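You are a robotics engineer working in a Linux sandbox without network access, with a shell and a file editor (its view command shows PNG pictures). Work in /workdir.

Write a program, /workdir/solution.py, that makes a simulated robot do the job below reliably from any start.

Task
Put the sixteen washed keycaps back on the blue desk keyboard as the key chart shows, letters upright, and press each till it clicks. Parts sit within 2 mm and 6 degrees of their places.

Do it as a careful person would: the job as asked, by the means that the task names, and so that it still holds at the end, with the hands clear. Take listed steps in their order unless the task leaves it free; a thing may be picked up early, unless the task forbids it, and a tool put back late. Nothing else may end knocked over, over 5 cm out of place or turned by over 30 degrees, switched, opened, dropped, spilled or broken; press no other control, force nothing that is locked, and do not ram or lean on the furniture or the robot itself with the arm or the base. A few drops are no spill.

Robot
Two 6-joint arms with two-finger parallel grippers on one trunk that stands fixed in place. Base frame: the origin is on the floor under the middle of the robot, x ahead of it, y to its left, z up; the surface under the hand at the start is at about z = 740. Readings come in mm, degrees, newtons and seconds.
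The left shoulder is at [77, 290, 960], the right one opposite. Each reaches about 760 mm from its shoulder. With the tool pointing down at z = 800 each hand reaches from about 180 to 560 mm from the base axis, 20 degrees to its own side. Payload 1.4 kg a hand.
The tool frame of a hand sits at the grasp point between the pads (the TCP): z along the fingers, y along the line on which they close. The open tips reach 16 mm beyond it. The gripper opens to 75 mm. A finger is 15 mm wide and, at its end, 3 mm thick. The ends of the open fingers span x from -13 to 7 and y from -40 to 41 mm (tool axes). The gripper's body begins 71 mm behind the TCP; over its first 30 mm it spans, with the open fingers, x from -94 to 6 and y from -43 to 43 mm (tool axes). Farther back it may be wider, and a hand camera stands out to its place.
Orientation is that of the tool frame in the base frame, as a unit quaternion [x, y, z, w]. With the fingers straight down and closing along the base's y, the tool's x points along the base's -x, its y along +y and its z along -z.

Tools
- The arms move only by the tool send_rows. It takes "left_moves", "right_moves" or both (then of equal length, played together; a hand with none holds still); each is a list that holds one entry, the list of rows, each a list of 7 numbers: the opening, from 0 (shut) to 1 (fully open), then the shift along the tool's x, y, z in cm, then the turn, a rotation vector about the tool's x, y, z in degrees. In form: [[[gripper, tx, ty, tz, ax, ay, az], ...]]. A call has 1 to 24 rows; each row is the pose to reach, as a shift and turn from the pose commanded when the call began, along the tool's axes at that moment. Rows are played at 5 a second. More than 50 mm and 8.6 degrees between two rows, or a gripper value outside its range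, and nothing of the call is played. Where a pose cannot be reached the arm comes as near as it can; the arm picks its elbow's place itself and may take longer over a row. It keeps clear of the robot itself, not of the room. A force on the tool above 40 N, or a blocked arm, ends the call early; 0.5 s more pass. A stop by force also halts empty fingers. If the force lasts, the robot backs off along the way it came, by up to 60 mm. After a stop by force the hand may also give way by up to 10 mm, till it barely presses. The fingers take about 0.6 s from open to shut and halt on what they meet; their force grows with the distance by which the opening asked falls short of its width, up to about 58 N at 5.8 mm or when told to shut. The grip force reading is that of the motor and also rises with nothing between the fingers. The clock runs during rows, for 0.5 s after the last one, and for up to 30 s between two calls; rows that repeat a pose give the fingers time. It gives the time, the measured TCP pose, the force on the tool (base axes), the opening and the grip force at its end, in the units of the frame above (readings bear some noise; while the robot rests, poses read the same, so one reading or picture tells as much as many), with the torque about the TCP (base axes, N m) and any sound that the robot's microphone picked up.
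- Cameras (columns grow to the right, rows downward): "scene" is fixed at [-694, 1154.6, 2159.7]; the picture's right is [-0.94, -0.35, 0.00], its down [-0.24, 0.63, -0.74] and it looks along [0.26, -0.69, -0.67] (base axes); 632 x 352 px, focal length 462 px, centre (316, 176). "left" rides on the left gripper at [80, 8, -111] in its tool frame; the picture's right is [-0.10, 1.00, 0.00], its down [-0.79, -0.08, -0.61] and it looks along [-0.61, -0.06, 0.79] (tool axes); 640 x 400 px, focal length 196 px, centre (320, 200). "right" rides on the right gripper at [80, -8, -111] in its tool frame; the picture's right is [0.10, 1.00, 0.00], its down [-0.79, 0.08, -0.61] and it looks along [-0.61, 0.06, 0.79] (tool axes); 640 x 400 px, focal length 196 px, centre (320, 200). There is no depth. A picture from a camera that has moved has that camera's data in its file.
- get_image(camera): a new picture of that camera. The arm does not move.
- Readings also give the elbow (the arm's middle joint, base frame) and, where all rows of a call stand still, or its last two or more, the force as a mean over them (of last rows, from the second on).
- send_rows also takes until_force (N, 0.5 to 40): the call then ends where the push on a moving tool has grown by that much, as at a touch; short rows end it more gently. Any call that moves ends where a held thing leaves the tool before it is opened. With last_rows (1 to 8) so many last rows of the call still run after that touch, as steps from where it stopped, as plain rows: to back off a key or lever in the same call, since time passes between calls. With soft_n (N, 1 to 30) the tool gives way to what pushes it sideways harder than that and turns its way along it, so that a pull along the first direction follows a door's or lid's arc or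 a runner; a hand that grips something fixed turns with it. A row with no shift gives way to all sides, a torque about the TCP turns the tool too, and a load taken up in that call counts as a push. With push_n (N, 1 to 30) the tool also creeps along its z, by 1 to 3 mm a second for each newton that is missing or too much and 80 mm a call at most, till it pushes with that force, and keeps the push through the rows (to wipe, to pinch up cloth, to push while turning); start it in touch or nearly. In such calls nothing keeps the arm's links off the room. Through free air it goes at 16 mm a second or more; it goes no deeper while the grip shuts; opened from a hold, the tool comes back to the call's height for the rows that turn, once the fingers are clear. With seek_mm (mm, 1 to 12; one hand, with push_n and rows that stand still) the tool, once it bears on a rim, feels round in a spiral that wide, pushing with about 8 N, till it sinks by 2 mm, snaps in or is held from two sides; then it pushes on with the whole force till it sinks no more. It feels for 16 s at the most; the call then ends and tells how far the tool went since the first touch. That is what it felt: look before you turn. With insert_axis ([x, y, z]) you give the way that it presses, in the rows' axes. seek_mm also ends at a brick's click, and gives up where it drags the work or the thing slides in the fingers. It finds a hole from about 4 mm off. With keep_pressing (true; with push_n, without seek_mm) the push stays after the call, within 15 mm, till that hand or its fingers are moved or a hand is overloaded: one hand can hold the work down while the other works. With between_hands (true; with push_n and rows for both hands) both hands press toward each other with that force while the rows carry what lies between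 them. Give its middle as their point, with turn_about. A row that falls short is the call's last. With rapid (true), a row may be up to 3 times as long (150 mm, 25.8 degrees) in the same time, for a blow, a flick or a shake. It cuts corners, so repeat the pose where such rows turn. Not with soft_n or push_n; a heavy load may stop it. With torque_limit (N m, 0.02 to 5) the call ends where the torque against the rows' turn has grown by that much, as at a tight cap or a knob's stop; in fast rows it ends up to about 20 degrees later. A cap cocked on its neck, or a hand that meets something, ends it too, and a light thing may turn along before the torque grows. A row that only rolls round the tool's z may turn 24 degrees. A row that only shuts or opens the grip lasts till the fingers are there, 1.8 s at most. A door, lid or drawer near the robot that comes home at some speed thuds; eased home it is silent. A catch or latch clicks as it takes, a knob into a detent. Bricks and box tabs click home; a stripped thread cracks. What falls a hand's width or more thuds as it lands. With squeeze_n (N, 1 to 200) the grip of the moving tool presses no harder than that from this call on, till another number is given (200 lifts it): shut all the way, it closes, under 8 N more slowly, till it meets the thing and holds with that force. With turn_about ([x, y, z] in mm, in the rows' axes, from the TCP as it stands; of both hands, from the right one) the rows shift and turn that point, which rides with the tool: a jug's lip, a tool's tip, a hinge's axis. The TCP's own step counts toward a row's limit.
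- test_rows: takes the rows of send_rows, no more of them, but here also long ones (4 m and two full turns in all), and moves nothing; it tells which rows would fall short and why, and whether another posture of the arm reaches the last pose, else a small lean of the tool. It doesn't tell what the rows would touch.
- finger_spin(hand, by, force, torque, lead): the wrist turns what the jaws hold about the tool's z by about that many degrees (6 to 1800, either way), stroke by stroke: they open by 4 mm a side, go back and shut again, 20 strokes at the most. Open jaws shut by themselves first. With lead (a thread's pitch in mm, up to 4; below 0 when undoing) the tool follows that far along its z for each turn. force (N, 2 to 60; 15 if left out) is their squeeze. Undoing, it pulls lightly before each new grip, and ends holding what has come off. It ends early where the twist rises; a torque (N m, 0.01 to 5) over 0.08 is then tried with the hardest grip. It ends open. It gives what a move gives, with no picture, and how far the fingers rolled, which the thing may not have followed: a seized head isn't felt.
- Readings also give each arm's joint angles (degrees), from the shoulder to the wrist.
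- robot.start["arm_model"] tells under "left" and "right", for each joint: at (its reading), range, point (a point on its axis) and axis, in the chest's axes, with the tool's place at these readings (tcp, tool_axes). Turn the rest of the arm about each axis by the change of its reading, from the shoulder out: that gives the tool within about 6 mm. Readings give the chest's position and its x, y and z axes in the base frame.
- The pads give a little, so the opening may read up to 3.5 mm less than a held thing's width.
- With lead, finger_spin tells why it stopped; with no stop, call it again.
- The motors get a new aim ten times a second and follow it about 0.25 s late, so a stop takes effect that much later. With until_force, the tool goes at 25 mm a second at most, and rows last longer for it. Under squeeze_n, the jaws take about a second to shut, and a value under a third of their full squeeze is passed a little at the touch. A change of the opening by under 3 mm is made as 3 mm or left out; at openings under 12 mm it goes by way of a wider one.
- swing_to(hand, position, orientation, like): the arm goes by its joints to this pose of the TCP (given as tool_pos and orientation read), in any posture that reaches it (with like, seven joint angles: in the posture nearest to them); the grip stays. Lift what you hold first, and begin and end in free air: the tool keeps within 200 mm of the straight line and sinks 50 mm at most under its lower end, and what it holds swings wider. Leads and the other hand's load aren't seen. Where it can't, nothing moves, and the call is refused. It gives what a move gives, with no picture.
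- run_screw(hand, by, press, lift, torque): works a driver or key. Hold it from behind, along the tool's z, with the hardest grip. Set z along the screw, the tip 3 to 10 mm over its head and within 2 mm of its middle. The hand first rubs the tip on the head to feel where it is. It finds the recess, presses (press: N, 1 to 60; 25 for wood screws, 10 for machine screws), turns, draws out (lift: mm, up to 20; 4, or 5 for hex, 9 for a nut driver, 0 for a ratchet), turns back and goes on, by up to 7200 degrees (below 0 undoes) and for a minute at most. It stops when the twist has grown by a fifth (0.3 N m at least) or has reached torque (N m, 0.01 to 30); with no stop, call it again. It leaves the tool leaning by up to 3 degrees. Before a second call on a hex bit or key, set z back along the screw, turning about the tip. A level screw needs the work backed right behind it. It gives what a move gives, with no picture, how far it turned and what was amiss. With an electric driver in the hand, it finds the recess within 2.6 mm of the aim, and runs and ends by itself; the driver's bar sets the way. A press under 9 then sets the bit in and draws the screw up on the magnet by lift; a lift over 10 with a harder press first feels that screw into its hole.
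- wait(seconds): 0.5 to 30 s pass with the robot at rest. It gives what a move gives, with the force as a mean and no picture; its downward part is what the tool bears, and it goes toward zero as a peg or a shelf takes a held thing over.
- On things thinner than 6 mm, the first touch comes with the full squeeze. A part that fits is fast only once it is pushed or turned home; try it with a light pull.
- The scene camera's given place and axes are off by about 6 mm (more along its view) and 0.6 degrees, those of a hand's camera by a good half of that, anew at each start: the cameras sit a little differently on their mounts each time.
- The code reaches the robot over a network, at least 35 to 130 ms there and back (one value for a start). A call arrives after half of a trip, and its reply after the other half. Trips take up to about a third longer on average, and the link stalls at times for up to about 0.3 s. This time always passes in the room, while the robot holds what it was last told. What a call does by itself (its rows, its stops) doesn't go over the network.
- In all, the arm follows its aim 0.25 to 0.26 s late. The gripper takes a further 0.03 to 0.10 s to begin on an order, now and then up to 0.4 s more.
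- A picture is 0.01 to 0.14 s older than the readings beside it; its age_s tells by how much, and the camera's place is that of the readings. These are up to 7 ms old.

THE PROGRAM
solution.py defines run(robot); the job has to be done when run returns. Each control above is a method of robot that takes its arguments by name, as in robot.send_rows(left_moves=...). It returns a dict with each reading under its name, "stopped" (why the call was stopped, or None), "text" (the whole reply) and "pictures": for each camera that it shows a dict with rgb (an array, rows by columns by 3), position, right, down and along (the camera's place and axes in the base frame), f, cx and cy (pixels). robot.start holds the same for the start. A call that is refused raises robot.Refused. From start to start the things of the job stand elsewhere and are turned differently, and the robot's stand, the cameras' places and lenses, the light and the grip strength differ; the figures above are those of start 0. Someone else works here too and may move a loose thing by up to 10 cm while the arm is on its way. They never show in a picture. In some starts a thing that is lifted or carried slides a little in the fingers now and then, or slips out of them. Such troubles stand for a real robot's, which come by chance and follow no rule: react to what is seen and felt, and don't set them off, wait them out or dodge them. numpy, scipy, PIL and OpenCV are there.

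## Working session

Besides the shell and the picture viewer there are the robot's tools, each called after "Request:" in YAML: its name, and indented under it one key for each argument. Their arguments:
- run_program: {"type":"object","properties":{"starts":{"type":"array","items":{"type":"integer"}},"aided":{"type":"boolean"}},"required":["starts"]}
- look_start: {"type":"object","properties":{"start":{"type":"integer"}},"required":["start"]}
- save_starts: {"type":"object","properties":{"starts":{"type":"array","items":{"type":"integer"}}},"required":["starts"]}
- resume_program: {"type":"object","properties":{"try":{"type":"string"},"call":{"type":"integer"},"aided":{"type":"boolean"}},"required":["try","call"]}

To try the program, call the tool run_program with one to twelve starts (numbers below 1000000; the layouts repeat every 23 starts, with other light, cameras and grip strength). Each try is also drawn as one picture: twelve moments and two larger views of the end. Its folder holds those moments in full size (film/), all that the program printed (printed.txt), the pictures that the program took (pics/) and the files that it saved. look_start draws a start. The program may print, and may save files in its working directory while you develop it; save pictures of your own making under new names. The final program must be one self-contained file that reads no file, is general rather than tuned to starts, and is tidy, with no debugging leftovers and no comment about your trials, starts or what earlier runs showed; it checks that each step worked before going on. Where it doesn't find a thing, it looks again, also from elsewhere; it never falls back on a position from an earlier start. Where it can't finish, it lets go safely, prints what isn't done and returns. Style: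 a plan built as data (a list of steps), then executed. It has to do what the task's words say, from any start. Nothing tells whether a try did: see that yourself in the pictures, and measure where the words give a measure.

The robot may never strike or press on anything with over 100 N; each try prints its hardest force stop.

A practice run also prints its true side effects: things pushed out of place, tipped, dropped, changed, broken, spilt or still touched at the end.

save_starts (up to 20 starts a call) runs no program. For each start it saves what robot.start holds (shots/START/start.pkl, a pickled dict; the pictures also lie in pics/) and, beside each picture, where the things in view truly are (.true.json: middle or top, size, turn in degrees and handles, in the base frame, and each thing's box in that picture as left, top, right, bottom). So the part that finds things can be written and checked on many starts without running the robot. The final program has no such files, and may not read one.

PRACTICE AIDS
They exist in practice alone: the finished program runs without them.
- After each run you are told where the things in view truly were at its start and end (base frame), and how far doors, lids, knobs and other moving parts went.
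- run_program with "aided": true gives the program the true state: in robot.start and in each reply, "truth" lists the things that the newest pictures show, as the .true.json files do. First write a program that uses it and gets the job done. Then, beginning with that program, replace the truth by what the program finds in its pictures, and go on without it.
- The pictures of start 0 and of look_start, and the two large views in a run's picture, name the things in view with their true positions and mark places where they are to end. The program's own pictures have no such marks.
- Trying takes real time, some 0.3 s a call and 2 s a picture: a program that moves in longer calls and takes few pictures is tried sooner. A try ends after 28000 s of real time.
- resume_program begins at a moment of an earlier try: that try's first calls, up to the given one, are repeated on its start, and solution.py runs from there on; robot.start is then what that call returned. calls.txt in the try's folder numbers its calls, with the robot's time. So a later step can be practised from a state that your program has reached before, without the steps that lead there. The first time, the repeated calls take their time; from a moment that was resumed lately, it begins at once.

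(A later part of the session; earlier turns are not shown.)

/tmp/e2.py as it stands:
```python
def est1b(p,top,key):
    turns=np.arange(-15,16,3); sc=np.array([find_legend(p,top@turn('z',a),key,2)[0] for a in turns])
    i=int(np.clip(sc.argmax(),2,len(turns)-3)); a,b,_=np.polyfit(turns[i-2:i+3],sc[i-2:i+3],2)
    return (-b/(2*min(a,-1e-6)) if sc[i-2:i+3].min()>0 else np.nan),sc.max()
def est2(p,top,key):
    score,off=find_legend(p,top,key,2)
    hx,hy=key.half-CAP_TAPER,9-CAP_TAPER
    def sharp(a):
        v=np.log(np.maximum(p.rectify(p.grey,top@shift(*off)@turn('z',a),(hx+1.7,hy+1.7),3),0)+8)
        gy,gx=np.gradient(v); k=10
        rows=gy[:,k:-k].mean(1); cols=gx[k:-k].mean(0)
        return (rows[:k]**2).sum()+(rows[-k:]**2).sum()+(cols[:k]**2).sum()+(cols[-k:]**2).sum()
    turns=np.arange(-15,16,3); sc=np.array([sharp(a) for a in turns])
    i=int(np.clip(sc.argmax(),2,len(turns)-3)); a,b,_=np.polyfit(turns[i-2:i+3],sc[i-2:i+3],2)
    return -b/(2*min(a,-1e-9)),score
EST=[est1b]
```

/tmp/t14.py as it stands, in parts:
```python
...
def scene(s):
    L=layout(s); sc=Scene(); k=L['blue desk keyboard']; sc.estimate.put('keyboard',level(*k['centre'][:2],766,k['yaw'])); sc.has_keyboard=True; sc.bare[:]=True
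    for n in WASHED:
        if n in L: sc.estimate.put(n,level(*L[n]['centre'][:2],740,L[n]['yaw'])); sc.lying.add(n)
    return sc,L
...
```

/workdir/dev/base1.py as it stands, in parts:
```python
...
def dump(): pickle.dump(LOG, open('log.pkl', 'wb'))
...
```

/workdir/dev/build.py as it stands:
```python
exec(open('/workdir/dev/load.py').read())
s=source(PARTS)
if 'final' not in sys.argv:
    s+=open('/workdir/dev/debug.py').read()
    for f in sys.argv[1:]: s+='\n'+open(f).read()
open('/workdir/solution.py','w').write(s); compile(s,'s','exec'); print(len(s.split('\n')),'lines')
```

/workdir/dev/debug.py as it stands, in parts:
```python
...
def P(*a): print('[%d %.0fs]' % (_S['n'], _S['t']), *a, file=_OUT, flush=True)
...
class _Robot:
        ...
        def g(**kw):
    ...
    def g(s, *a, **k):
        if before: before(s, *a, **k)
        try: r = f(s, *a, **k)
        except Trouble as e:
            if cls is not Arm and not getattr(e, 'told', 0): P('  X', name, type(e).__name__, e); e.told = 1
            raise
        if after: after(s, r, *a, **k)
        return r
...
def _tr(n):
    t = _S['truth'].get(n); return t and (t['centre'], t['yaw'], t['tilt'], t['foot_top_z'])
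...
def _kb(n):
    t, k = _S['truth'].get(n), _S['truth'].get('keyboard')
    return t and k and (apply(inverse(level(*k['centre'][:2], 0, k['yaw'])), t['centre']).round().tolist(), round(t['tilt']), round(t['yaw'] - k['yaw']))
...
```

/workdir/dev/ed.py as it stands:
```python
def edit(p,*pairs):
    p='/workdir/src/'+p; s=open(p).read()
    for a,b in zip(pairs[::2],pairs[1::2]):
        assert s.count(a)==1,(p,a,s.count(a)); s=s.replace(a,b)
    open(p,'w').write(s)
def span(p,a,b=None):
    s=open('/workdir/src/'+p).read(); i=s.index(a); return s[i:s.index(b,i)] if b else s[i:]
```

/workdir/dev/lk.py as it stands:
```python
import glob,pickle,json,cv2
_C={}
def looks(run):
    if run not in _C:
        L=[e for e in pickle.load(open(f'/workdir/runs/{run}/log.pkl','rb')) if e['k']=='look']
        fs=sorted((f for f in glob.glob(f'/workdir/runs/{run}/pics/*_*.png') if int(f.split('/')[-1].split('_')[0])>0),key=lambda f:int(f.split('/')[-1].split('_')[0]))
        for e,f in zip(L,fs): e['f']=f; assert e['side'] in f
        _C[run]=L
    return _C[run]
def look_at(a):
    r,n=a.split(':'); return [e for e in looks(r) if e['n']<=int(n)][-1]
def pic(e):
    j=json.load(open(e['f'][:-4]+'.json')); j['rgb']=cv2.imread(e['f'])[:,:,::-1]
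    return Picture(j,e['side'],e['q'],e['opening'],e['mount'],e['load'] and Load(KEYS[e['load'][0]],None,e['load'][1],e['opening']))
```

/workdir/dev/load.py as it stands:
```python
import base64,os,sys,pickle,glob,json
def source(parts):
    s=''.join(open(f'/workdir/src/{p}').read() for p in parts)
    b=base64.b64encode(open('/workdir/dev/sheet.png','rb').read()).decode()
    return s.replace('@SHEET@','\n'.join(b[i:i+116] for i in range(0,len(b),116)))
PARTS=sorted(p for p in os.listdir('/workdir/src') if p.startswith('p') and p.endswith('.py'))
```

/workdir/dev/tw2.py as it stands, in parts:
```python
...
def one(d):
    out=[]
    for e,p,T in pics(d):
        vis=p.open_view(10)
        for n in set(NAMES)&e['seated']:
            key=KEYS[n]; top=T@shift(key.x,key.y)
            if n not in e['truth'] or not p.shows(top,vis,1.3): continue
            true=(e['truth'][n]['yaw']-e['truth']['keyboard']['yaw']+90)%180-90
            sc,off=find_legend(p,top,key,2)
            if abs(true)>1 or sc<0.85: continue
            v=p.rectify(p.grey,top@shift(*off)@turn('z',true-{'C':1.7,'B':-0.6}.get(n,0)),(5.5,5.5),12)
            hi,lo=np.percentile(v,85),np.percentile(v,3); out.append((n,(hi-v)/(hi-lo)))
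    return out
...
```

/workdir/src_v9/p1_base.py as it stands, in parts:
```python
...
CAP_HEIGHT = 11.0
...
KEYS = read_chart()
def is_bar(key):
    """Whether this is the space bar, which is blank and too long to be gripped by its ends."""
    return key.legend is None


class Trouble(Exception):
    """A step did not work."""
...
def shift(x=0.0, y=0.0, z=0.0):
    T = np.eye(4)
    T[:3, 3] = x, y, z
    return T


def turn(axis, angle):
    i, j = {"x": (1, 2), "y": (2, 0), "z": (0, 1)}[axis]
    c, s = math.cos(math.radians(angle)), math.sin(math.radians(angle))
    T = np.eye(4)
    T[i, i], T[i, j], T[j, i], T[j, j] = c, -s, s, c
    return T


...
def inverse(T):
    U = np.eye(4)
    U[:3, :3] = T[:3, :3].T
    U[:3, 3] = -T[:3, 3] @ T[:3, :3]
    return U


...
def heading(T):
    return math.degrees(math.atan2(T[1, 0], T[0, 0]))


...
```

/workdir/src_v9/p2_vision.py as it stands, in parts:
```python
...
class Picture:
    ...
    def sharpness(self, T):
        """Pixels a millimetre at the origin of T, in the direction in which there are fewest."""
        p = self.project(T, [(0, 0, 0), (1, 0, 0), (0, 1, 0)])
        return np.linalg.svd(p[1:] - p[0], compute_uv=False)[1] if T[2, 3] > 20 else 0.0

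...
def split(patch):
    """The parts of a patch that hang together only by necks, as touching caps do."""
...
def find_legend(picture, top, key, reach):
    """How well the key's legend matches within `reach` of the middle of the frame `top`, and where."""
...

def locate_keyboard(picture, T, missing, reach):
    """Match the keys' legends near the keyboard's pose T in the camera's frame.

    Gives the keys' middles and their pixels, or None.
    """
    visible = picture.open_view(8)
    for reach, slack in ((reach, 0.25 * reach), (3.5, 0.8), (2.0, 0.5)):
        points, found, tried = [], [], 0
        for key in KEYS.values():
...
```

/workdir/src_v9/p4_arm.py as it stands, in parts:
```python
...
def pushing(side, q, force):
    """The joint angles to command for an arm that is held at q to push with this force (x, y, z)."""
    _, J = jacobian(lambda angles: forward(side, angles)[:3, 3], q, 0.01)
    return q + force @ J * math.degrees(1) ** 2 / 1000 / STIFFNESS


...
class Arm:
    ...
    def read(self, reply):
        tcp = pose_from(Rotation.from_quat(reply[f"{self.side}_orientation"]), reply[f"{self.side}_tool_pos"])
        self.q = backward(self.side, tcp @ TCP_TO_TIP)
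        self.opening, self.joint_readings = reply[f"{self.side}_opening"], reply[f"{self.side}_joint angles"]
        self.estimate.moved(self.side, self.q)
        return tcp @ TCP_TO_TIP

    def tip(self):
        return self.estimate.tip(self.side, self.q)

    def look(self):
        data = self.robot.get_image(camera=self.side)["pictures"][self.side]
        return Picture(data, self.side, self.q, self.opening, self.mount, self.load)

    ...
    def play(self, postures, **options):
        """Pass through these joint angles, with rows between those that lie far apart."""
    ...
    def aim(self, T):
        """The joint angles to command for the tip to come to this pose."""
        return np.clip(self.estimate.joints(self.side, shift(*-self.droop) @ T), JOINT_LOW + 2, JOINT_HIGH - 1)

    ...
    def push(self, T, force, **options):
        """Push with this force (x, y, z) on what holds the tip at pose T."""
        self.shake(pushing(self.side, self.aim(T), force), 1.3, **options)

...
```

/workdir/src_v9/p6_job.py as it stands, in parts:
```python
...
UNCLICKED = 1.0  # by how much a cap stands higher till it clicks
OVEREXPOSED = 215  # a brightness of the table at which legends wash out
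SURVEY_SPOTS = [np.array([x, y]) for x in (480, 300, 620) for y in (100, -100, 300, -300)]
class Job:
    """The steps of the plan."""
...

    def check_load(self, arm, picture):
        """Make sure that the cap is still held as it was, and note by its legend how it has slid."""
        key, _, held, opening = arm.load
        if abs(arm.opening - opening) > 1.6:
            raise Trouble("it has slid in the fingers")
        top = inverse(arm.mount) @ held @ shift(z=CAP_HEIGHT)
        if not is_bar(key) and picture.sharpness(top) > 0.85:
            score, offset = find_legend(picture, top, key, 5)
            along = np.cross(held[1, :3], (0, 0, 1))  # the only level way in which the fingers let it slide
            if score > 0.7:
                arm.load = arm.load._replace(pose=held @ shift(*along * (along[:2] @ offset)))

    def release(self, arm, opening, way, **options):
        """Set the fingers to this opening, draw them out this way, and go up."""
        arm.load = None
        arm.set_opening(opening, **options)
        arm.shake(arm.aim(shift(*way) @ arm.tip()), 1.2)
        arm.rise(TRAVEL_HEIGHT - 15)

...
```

```bash
cd /workdir && sed -i "s/'B':-0.6/'B':-0.15/" dev/tw2.py && python3 dev/tw2.py $(ls runs | grep -E "^06[369]_") >/dev/null; python3 dev/tw1.py /tmp/e2.py 070_start7 069_start2339 069_start2314 069_start2341 066_start2317 063_start42 | grep bias; cat > dev/x13.py <<'E'
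MAXCALLS = 420
_TW = dict(D=(9, 14), B=(8, 30), R=(-6, 58), Back=(-7, 30), Enter=(6, 14), Tab=(6, 30))
_TW['7'] = (-10, 20)
_ph = Job.push_home
def _ph2(s, arm, key, held):
    d, sq = _TW.pop(key.name, (0, 0))
    if arm.load and d:
        arm.load = arm.load._replace(pose=arm.load.pose @ turn('z', -d)); held = arm.load.pose
    P('TWIST', key.name, d, sq)
    _ph(s, arm, key, held)
    if d:
        slot = s.scene.slot(key); rel = inverse(slot) @ arm.tip(); h0 = heading(arm.tip())
        arm.look(); P('TW', key.name, _kb(key.name), arm.opening)
        for back in (0.5, 1, 1.5, 2.2):
            try:
                arm.push(slot @ turn('z', -d * back) @ rel, (0, 0, -2), squeeze_n=sq)
            except Trouble as e: P('TW X', e); break
            arm.look(); P('TW', key.name, 'asked %.0f' % (-d * back), 'hand %.1f' % ((heading(arm.tip()) - h0 + 180) % 360 - 180), _kb(key.name), _tr(key.name)[0][2], 'kb', _tr('keyboard')[1], arm.opening, len(arm.pops), _S['reply'][arm.side + '_torque'][2])
        arm.pops.clear()
Job.push_home = _ph2
_mp = make_plan
def make_plan():
    return _mp()[:6] + [(Job.seat, n, 12, 2) for n in 'D B 7 R Back Tab'.split()] + [(Job.inspect,)]
E
python3 dev/build.py dev/x13.py
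```

```text
  bias Tab:0.1 Back:0.1 Enter:-0.3 W:0.3 R:-0.4 Y:0.0 P:-0.6 D:-0.9 G:-0.4 K:0.5 C:-0.3 B:0.2 M:-0.0 3:0.4 7:-0.4
2258 lines
```

Request:
run_program:
  starts: [7]
  aided: true

```text
start 7: the program ran to its end; ended at 662 s after 331 calls; force stops 0; side effects: none; picture: runs/071_start7/film.png
truly, at the start (base frame, mm): blue desk keyboard middle [416.0, 27.0, 753.0], turned -91.0 degrees; three keycap middle [273.0, -252.0, 745.0], turned -71.0 degrees; seven keycap middle [507.0, 49.0, 745.0], turned -119.0 degrees; back keycap middle [392.0, -319.0, 745.0], turned -92.0 degrees; tab keycap middle [264.0, -182.0, 745.0], turned 124.0 degrees; letter w keycap middle [581.0, -112.0, 745.0], turned -38.0 degrees; letter r keycap middle [544.0, 252.0, 745.0], turned 160.0 degrees; letter y keycap middle [495.0, 240.0, 745.0], turned 114.0 degrees; letter p keycap middle [308.0, -158.0, 745.0], turned -175.0 degrees; letter d keycap middle [595.0, 236.0, 745.0], turned -61.0 degrees; letter g keycap middle [268.0, 67.0, 745.0], turned -105.0 degrees; letter k keycap middle [460.0, -152.0, 745.0], turned 137.0 degrees; enter keycap middle [417.0, 294.0, 745.0], turned 106.0 degrees; letter c keycap middle [519.0, 141.0, 745.0], turned 124.0 degrees; letter b keycap middle [415.0, -183.0, 745.0], turned -3.0 degrees; letter m keycap middle [329.0, 316.0, 745.0], turned -64.0 degrees
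truly, at the end (base frame, mm): blue desk keyboard middle [416.0, 28.0, 753.0], turned -91.0 degrees; three keycap middle [273.0, -252.0, 745.0], turned -71.0 degrees; seven keycap middle [454.0, 27.0, 761.0], turned -100.0 degrees; back keycap middle [452.0, -97.0, 761.0], turned -95.0 degrees; tab keycap middle [438.0, 156.0, 761.0], turned -92.0 degrees; letter w keycap middle [581.0, -112.0, 745.0], turned -38.0 degrees; letter r keycap middle [436.0, 75.0, 761.0], turned -96.0 degrees; letter y keycap middle [495.0, 240.0, 745.0], turned 114.0 degrees; letter p keycap middle [308.0, -158.0, 745.0], turned -175.0 degrees; letter d keycap middle [417.0, 89.0, 761.0], turned -82.0 degrees; letter g keycap middle [268.0, 67.0, 745.0], turned -105.0 degrees; letter k keycap middle [460.0, -152.0, 745.0], turned 137.0 degrees; enter keycap middle [417.0, 294.0, 745.0], turned 106.0 degrees; letter c keycap middle [519.0, 141.0, 745.0], turned 124.0 degrees; letter b keycap middle [397.0, 42.0, 761.0], turned -85.0 degrees; space bar middle [572.0, -2.0, 745.0], turned 107.0 degrees
Not done: the Space cap; it does not show on its stem.
Not done: the Enter cap; it does not show on its stem.
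Not done: the W cap; it does not show on its stem.
Not done: the Y cap; it does not show on its stem.
Not done: the P cap; it does not show on its stem.
Not done: the G cap; it does not show on its stem.
Not done: the K cap; it does not show on its stem.
Not done: the C cap; it does not show on its stem.
Not done: the M cap; it does not show on its stem.
Not done: the 3 cap; it does not show on its stem.
6 of 16 caps have clicked home.
```

```bash
cd /workdir && grep -E "TW|heard|Error" runs/$(ls runs | tail -1)/out.txt | cut -c1-150
```

```text
[111 196s] TWIST D 9 14
[120 220s]    ! ['heard: snap']
[122 223s] TW D ([-62.0, -0.0, 761.0], 0, 9) 14.3
[124 227s] TW D asked -4 hand -3.8 ([-62.0, -0.0, 761.0], 0, 8) 761.0 kb -91.0 14.7 0 0.1
[126 230s] TW D asked -9 hand -8.1 ([-62.0, -0.0, 761.0], 0, 7) 761.0 kb -91.0 15.0 0 0.15
[128 234s] TW D asked -14 hand -12.1 ([-62.0, -0.0, 761.0], 0, 7) 761.0 kb -91.0 15.4 0 0.2
[130 237s] TW D asked -20 hand -18.6 ([-62.0, -0.0, 761.0], 0, 7) 761.0 kb -91.0 16.1 0 0.14
[147 272s] TWIST B 8 30
[154 290s]    ! ['heard: snap']
[156 293s] TW B ([-15.0, -19.0, 761.0], 0, 6) 13.6
[158 296s] TW B asked -4 hand -3.8 ([-15.0, -19.0, 761.0], 0, 6) 761.0 kb -91.0 12.9 0 0.06
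[160 300s] TW B asked -8 hand -7.2 ([-15.0, -19.0, 761.0], 0, 5) 761.0 kb -91.0 12.9 0 0.11
[161 302s] TW X it slipped from the fingers
[179 340s] TWIST 7 -10 20
[188 362s]    ! ['heard: snap']
[190 365s] TW 7 ([-1.0, 38.0, 761.0], 0, -9) 14.3
[192 369s] TW 7 asked 5 hand 4.3 ([-1.0, 38.0, 761.0], 0, -8) 761.0 kb -91.0 14.0 0 -0.11
[194 372s] TW 7 asked 10 hand 9.2 ([-1.0, 38.0, 761.0], 0, -9) 761.0 kb -91.0 14.0 0 -0.15
[195 375s] TW X it slipped from the fingers
[211 407s] TWIST R -6 58
[220 432s]    ! ['heard: snap']
[222 436s] TW R ([-48.0, 19.0, 761.0], 0, -6) 14.3
[224 439s] TW R asked 3 hand 2.0 ([-48.0, 19.0, 761.0], 0, -4) 761.0 kb -91.0 13.6 0 -0.18
[226 443s] TW R asked 6 hand 4.2 ([-48.0, 19.0, 761.0], 0, -3) 761.0 kb -91.0 13.3 0 -0.24
[228 446s] TW R asked 9 hand 6.8 ([-48.0, 19.0, 761.0], 0, -3) 761.0 kb -91.0 12.9 0 -0.27
[229 448s] TW X it slipped from the fingers
[247 485s] TWIST Back -7 30
[260 512s]    ! ['heard: snap']
[262 515s] TW Back ([124.0, 38.0, 761.0], 0, -4) 13.3
[264 519s] TW Back asked 4 hand 2.7 ([124.0, 38.0, 761.0], 0, -4) 761.0 kb -91.0 12.9 0 -0.14
[265 521s] TW X it slipped from the fingers
[285 562s] TWIST Tab 6 30
[305 603s] TWIST Tab 0 0
[313 624s]    ! ['heard: snap']
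```

```bash
cd /workdir && cat > dev/tw3.py <<'E'
import sys,multiprocessing
exec(open('/workdir/dev/load.py').read()); exec(source(PARTS)); exec(open('/workdir/dev/lk.py').read()); exec(open('/tmp/e2.py').read())
cv2.setNumThreads(0)
def one(d):
    L=looks(d); fin={}; out=[]
    for e in L:
        if 'keyboard' in e['truth']:
            for n,t in e['truth'].items():
                if n in e['seated']: fin[n]=((t['yaw']-e['truth']['keyboard']['yaw']+90)%180-90)
    for e,f in zip(L,L[1:]):
        if e['load'] and e['load'][0] in f['seated']-e['seated'] and e['load'][0] in fin and e['load'][0]!='Space':
            n,held=e['load']; p=pic(e); top=inverse(e['mount'])@held@shift(z=CAP_HEIGHT); key=KEYS[n]
            sc,off=find_legend(p,top,key,5); tw,s2=est1b(p,top@shift(*off),key)
            t=e['truth'].get(n); now=(t['yaw']-e['truth']['keyboard']['yaw']+90)%180-90 if t and 'keyboard' in e['truth'] else np.nan
            hand=heading(inverse(e['board'])@e['tip']@held)
            out.append((d,n,e['n'],round(-math.degrees(math.asin(held[0,2]))),p.sharpness(top),sc,tw,s2,hand,now,t['tilt'] if t else np.nan,fin[n]))
    return out
R=sum(multiprocessing.get_context('fork').Pool(4).map(one,sys.argv[1:]),[])
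pickle.dump(R,open('/tmp/tw3.pkl','wb'))
A=np.array([r[3:] for r in R],float)
for p in sorted(set(A[:,0])):
    m=A[:,0]==p; g=m&(A[:,4]>0.72)&np.isfinite(A[:,3]+A[:,6]); err=np.abs(A[g,3]+A[g,5]-A[g,6])
    print('p%d n%d sharp %.2f read %d'%(p,m.sum(),np.median(A[m,1]),g.sum()),'err',np.percentile(err,(50,90,100)).round(1) if g.any() else '','true now rms %.1f final rms %.1f'%(np.sqrt(np.nanmean(A[m,6]**2)),np.sqrt(np.mean(A[m,8]**2))))
for r in R:
    if abs(r[11])>=3 or abs(r[9])>=3: print(r[0],r[1],r[2],'p',r[3],'sharp %.2f sc %.2f tw %.1f %.2f hand %.1f now %s tilt %s fin %s'%r[4:])
E
python3 dev/tw3.py $(ls runs | grep -E "^06[0369]_")
```

```text
p-27 n3 sharp 1.31 read 3 err [0.4 1.2 1.4] true now rms 0.0 final rms 0.6
p-20 n10 sharp 1.26 read 10 err [0.5 1.4 3.4] true now rms 0.8 final rms 0.7
p-19 n1 sharp 1.30 read 1 err [0.1 0.1 0.1] true now rms 0.0 final rms 1.0
p-12 n87 sharp 1.20 read 86 err [0.6 1.8 3.6] true now rms 0.7 final rms 0.6
p-11 n5 sharp 1.18 read 5 err [0.5 1.  1.3] true now rms 0.6 final rms 0.6
p11 n2 sharp 1.03 read 2 err [0.5 0.8 0.9] true now rms 0.7 final rms 0.7
p12 n67 sharp 1.02 read 67 err [0.5 1.2 3.2] true now rms 0.6 final rms 0.6
p13 n1 sharp 1.00 read 1 err [0.3 0.3 0.3] true now rms 2.0 final rms 2.0
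p19 n2 sharp 0.85 read 2 err [0.6 0.6 0.7] true now rms 0.0 final rms 0.0
p20 n49 sharp 0.85 read 47 err [0.4 1.7 3.3] true now rms 0.8 final rms 0.8
p21 n1 sharp 0.88 read 1 err [0.3 0.3 0.3] true now rms 0.0 final rms 1.0
p26 n1 sharp 0.75 read 1 err [0.7 0.7 0.7] true now rms 1.0 final rms 0.0
p27 n20 sharp 0.70 read 20 err [0.7 1.3 2.5] true now rms 1.0 final rms 0.8
p32 n2 sharp 0.60 read 2 err [1.  1.8 1.9] true now rms 0.0 final rms 0.0
p33 n15 sharp 0.57 read 12 err [1.1 2.4 4.2] true now rms 2.1 final rms 1.8
p38 n1 sharp 0.50 read 1 err [1.1 1.1 1.1] true now rms 1.0 final rms 0.0
p43 n2 sharp 0.37 read 2 err [0.8 1.2 1.3] true now rms 1.6 final rms 1.0
066_start2316 3 733 p 33 sharp 0.58 sc 0.76 tw -4.7 0.76 hand 0.0 now -6.0 tilt 3 fin -4.0
069_start2339 3 842 p 33 sharp 0.61 sc 0.82 tw 6.2 0.84 hand 0.2 now 5.0 tilt 4 fin 5.0
069_start2339 7 1253 p 27 sharp 0.73 sc 0.93 tw -2.5 0.94 hand -0.0 now -3.0 tilt 0 fin -1.0
```

```bash
cd /workdir && python3 - <<'E'
exec(open('/workdir/dev/ed.py').read())
edit('p2_vision.py','''def locate_keyboard(picture, T, missing, reach):''','''def legend_turn(picture, top, key):
    """By how much the key's legend is turned in the frame `top`, or None if it does not show well."""
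    turns = np.arange(-15, 16, 3)
    scores = np.array([find_legend(picture, top @ turn("z", angle), key, 2)[0] for angle in turns])
    near = np.abs(turns - turns[scores.argmax()]) <= 6
    a, b, _ = np.polyfit(turns[near], scores[near], 2)
    return -b / (2 * a) if scores.max() > 0.72 and scores[near].min() > 0 and abs(b) < -30 * a else None


def locate_keyboard(picture, T, missing, reach):''')
edit('p6_job.py',span('p6_job.py','    def check_load(','    def release('),'''    def check_load(self, arm, picture):
        """Make sure that the cap is still held as it was, and note by its legend how it has slid or turned."""
        key, _, held, opening = arm.load
        if abs(arm.opening - opening) > 1.6:
            raise Trouble("it has slid in the fingers")
        top = inverse(arm.mount) @ held @ shift(z=CAP_HEIGHT)
        if is_bar(key) or picture.sharpness(top) < 0.45:
            return
        score, offset = find_legend(picture, top, key, 5)
        along = np.cross(held[1, :3], (0, 0, 1))  # the only level way in which the fingers let it slide
        if score > 0.7 and picture.sharpness(top) > 0.85:
            held = held @ shift(*along * (along[:2] @ offset))
        twist = legend_turn(picture, top @ shift(*offset), key) or 0.0
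        arm.load = arm.load._replace(pose=held @ turn("z", twist - np.clip(twist, -TWIST_NOISE, TWIST_NOISE)))

''','''OVEREXPOSED = 215''','''TWIST_NOISE = 2.0  # by how much a legend may seem turned when it is not
OVEREXPOSED = 215''')
E
cat > dev/x14.py <<'E'
MAXCALLS = 420
_TW = dict(D=(9, 10), B=(8, 14), R=(-8, 20), Back=(-7, 30), Tab=(8, 14)); _TW['7'] = (-10, 58)
_ph = Job.push_home
def _ph2(s, arm, key, held):
    d, sq = _TW.pop(key.name, (0, 0))
    if arm.load and d:
        arm.load = arm.load._replace(pose=arm.load.pose @ turn('z', -d)); held = arm.load.pose
    P('TWIST', key.name, d, sq)
    _ph(s, arm, key, held)
    if d:
        arm.look(); P('TW', key.name, _kb(key.name), arm.opening); T = arm.tip()
        for f in (2, 4, 6, 9, 12):
            try: arm.play([pushing(arm.side, arm.aim(T), (0, 0, f))] * 2, squeeze_n=sq)
            except Trouble as e: P('TW X', f, e); break
            arm.look(); P('TW', key.name, f, 'up %.1f' % (arm.tip() - T)[2, 3], _kb(key.name), 'kb', _tr('keyboard')[0][2], _tr('keyboard')[2], arm.opening, len(arm.pops))
            if arm.pops: break
        if arm.pops and arm.load: arm.pops.clear(); _ph(s, arm, key, arm.load.pose)
Job.push_home = _ph2
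_mp = make_plan
def make_plan():
    return _mp()[:6] + [(Job.seat, n, 12, 2) for n in 'D B 7 R Back Tab'.split()] + [(Job.inspect,)]
Job.report = lambda s: None
E
python3 dev/build.py dev/x14.py
```

```text
2270 lines
```

Request:
run_program:
  starts: [7]
  aided: true

```text
start 7: the program ran to its end; ended at 723 s after 388 calls; force stops 0; side effects: none; picture: runs/072_start7/film.png
truly, at the start (base frame, mm): blue desk keyboard middle [416.0, 27.0, 753.0], turned -91.0 degrees; three keycap middle [273.0, -252.0, 745.0], turned -71.0 degrees; seven keycap middle [507.0, 49.0, 745.0], turned -119.0 degrees; back keycap middle [392.0, -319.0, 745.0], turned -92.0 degrees; tab keycap middle [264.0, -182.0, 745.0], turned 124.0 degrees; letter w keycap middle [581.0, -112.0, 745.0], turned -38.0 degrees; letter r keycap middle [544.0, 252.0, 745.0], turned 160.0 degrees; letter y keycap middle [495.0, 240.0, 745.0], turned 114.0 degrees; letter p keycap middle [308.0, -158.0, 745.0], turned -175.0 degrees; letter d keycap middle [595.0, 236.0, 745.0], turned -61.0 degrees; letter g keycap middle [268.0, 67.0, 745.0], turned -105.0 degrees; letter k keycap middle [460.0, -152.0, 745.0], turned 137.0 degrees; enter keycap middle [417.0, 294.0, 745.0], turned 106.0 degrees; letter c keycap middle [519.0, 141.0, 745.0], turned 124.0 degrees; letter b keycap middle [415.0, -183.0, 745.0], turned -3.0 degrees; letter m keycap middle [329.0, 316.0, 745.0], turned -64.0 degrees
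truly, at the end (base frame, mm): blue desk keyboard middle [420.0, 27.0, 753.0], turned -91.0 degrees; three keycap middle [273.0, -252.0, 745.0], turned -71.0 degrees; seven keycap middle [458.0, 26.0, 761.0], turned -94.0 degrees; back keycap middle [455.0, -97.0, 761.0], turned -93.0 degrees; tab keycap middle [442.0, 155.0, 761.0], turned -91.0 degrees; letter w keycap middle [581.0, -112.0, 745.0], turned -38.0 degrees; letter r keycap middle [440.0, 74.0, 761.0], turned -94.0 degrees; letter y keycap middle [495.0, 240.0, 745.0], turned 114.0 degrees; letter p keycap middle [308.0, -158.0, 745.0], turned -175.0 degrees; letter d keycap middle [421.0, 89.0, 761.0], turned -92.0 degrees; letter g keycap middle [268.0, 67.0, 745.0], turned -105.0 degrees; letter k keycap middle [460.0, -152.0, 745.0], turned 137.0 degrees; enter keycap middle [417.0, 294.0, 745.0], turned 106.0 degrees; letter c keycap middle [519.0, 141.0, 745.0], turned 124.0 degrees; letter b keycap middle [401.0, 42.0, 761.0], turned -88.0 degrees; letter m keycap middle [329.0, 316.0, 745.0], turned -64.0 degrees
```

```bash
cd /workdir && grep -E "TW|heard|Error" runs/$(ls runs | tail -1)/out.txt | cut -c1-130
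```

```text
[162 293s] TWIST D 9 10
[170 313s]    ! ['heard: snap']
[172 317s] TW D ([-61.0, -0.0, 761.0], 0, -1) 14.3
[174 318s] TW D 2 up 0.4 ([-61.0, -0.0, 761.0], 0, -1) kb 753.0 0 14.3 0
[176 319s] TW D 4 up 0.7 ([-61.0, -0.0, 761.0], 0, -1) kb 753.0 0 14.3 0
[178 320s] TW D 6 up 1.2 ([-61.0, -0.0, 761.0], 0, -1) kb 753.0 0 14.3 0
[180 321s] TW D 9 up 3.1 ([-61.0, -0.0, 761.0], 0, -1) kb 753.0 0 13.6 0
[181 322s] TW X 12 it slipped from the fingers
[197 357s] TWIST B 8 14
[207 386s]    ! ['heard: snap']
[209 389s] TW B ([-14.0, -19.0, 761.0], 0, 3) 14.3
[211 390s] TW B 2 up 0.1 ([-14.0, -19.0, 761.0], 0, 3) kb 753.0 0 14.3 0
[213 391s] TW B 4 up 0.9 ([-14.0, -19.0, 761.0], 0, 3) kb 753.0 0 14.3 0
[215 392s] TW B 6 up 1.7 ([-14.0, -19.0, 761.0], 0, 3) kb 753.0 0 14.0 0
[216 394s] TW X 9 it slipped from the fingers
[234 436s] TWIST 7 -10 58
[242 455s]    ! ['heard: snap']
[244 458s] TW 7 ([0.0, 38.0, 761.0], 0, -3) 14.0
[246 460s] TW 7 2 up 0.5 ([0.0, 38.0, 761.0], 0, -3) kb 753.0 0 13.3 0
[248 461s] TW 7 4 up 0.9 ([0.0, 38.0, 761.0], 0, -4) kb 753.0 0 13.3 0
[250 462s] TW 7 6 up 1.6 ([0.0, 38.0, 761.0], 0, -3) kb 753.0 0 12.9 0
[252 463s] TW 7 9 up 5.6 ([0.0, 37.0, 764.0], 2, -3) kb 755.0 2 12.6 0
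[254 464s] TW 7 12 up 7.8 ([0.0, 38.0, 766.0], 3, -3) kb 756.0 4 12.2 0
[268 495s] TWIST R -8 20
[276 516s]    ! ['heard: snap']
[278 520s] TW R ([-47.0, 19.0, 761.0], 0, -3) 14.0
[280 521s] TW R 2 up 0.4 ([-47.0, 19.0, 761.0], 0, -3) kb 753.0 0 13.6 0
[282 523s] TW R 4 up 1.0 ([-47.0, 19.0, 761.0], 0, -3) kb 753.0 0 13.6 0
[284 524s] TW R 6 up 1.6 ([-47.0, 19.0, 761.0], 0, -3) kb 753.0 0 12.9 0
[286 526s] TW R 9 up 2.4 ([-48.0, 19.0, 761.0], 0, -2) kb 753.0 0 12.9 0
[287 528s] TW X 12 it slipped from the fingers
[303 562s] TWIST Back -7 30
[314 582s]    ! ['heard: snap']
[316 586s] TW Back ([124.0, 37.0, 761.0], 0, -2) 14.3
[318 587s] TW Back 2 up 0.3 ([124.0, 38.0, 761.0], 0, -2) kb 753.0 0 14.0 0
[320 588s] TW Back 4 up 0.3 ([124.0, 38.0, 761.0], 0, -2) kb 753.0 0 14.0 0
[322 589s] TW Back 6 up 1.1 ([124.0, 38.0, 762.0], 0, -2) kb 754.0 0 14.0 0
[324 590s] TW Back 9 up 4.4 ([124.0, 38.0, 765.0], 1, -2) kb 755.0 1 14.0 0
[326 591s] TW Back 12 up 9.5 ([124.0, 37.0, 770.0], 2, -3) kb 758.0 2 14.0 0
[342 624s] TWIST Tab 8 14
[365 675s] TWIST Tab 0 0
[375 699s]    ! ['heard: snap']
```

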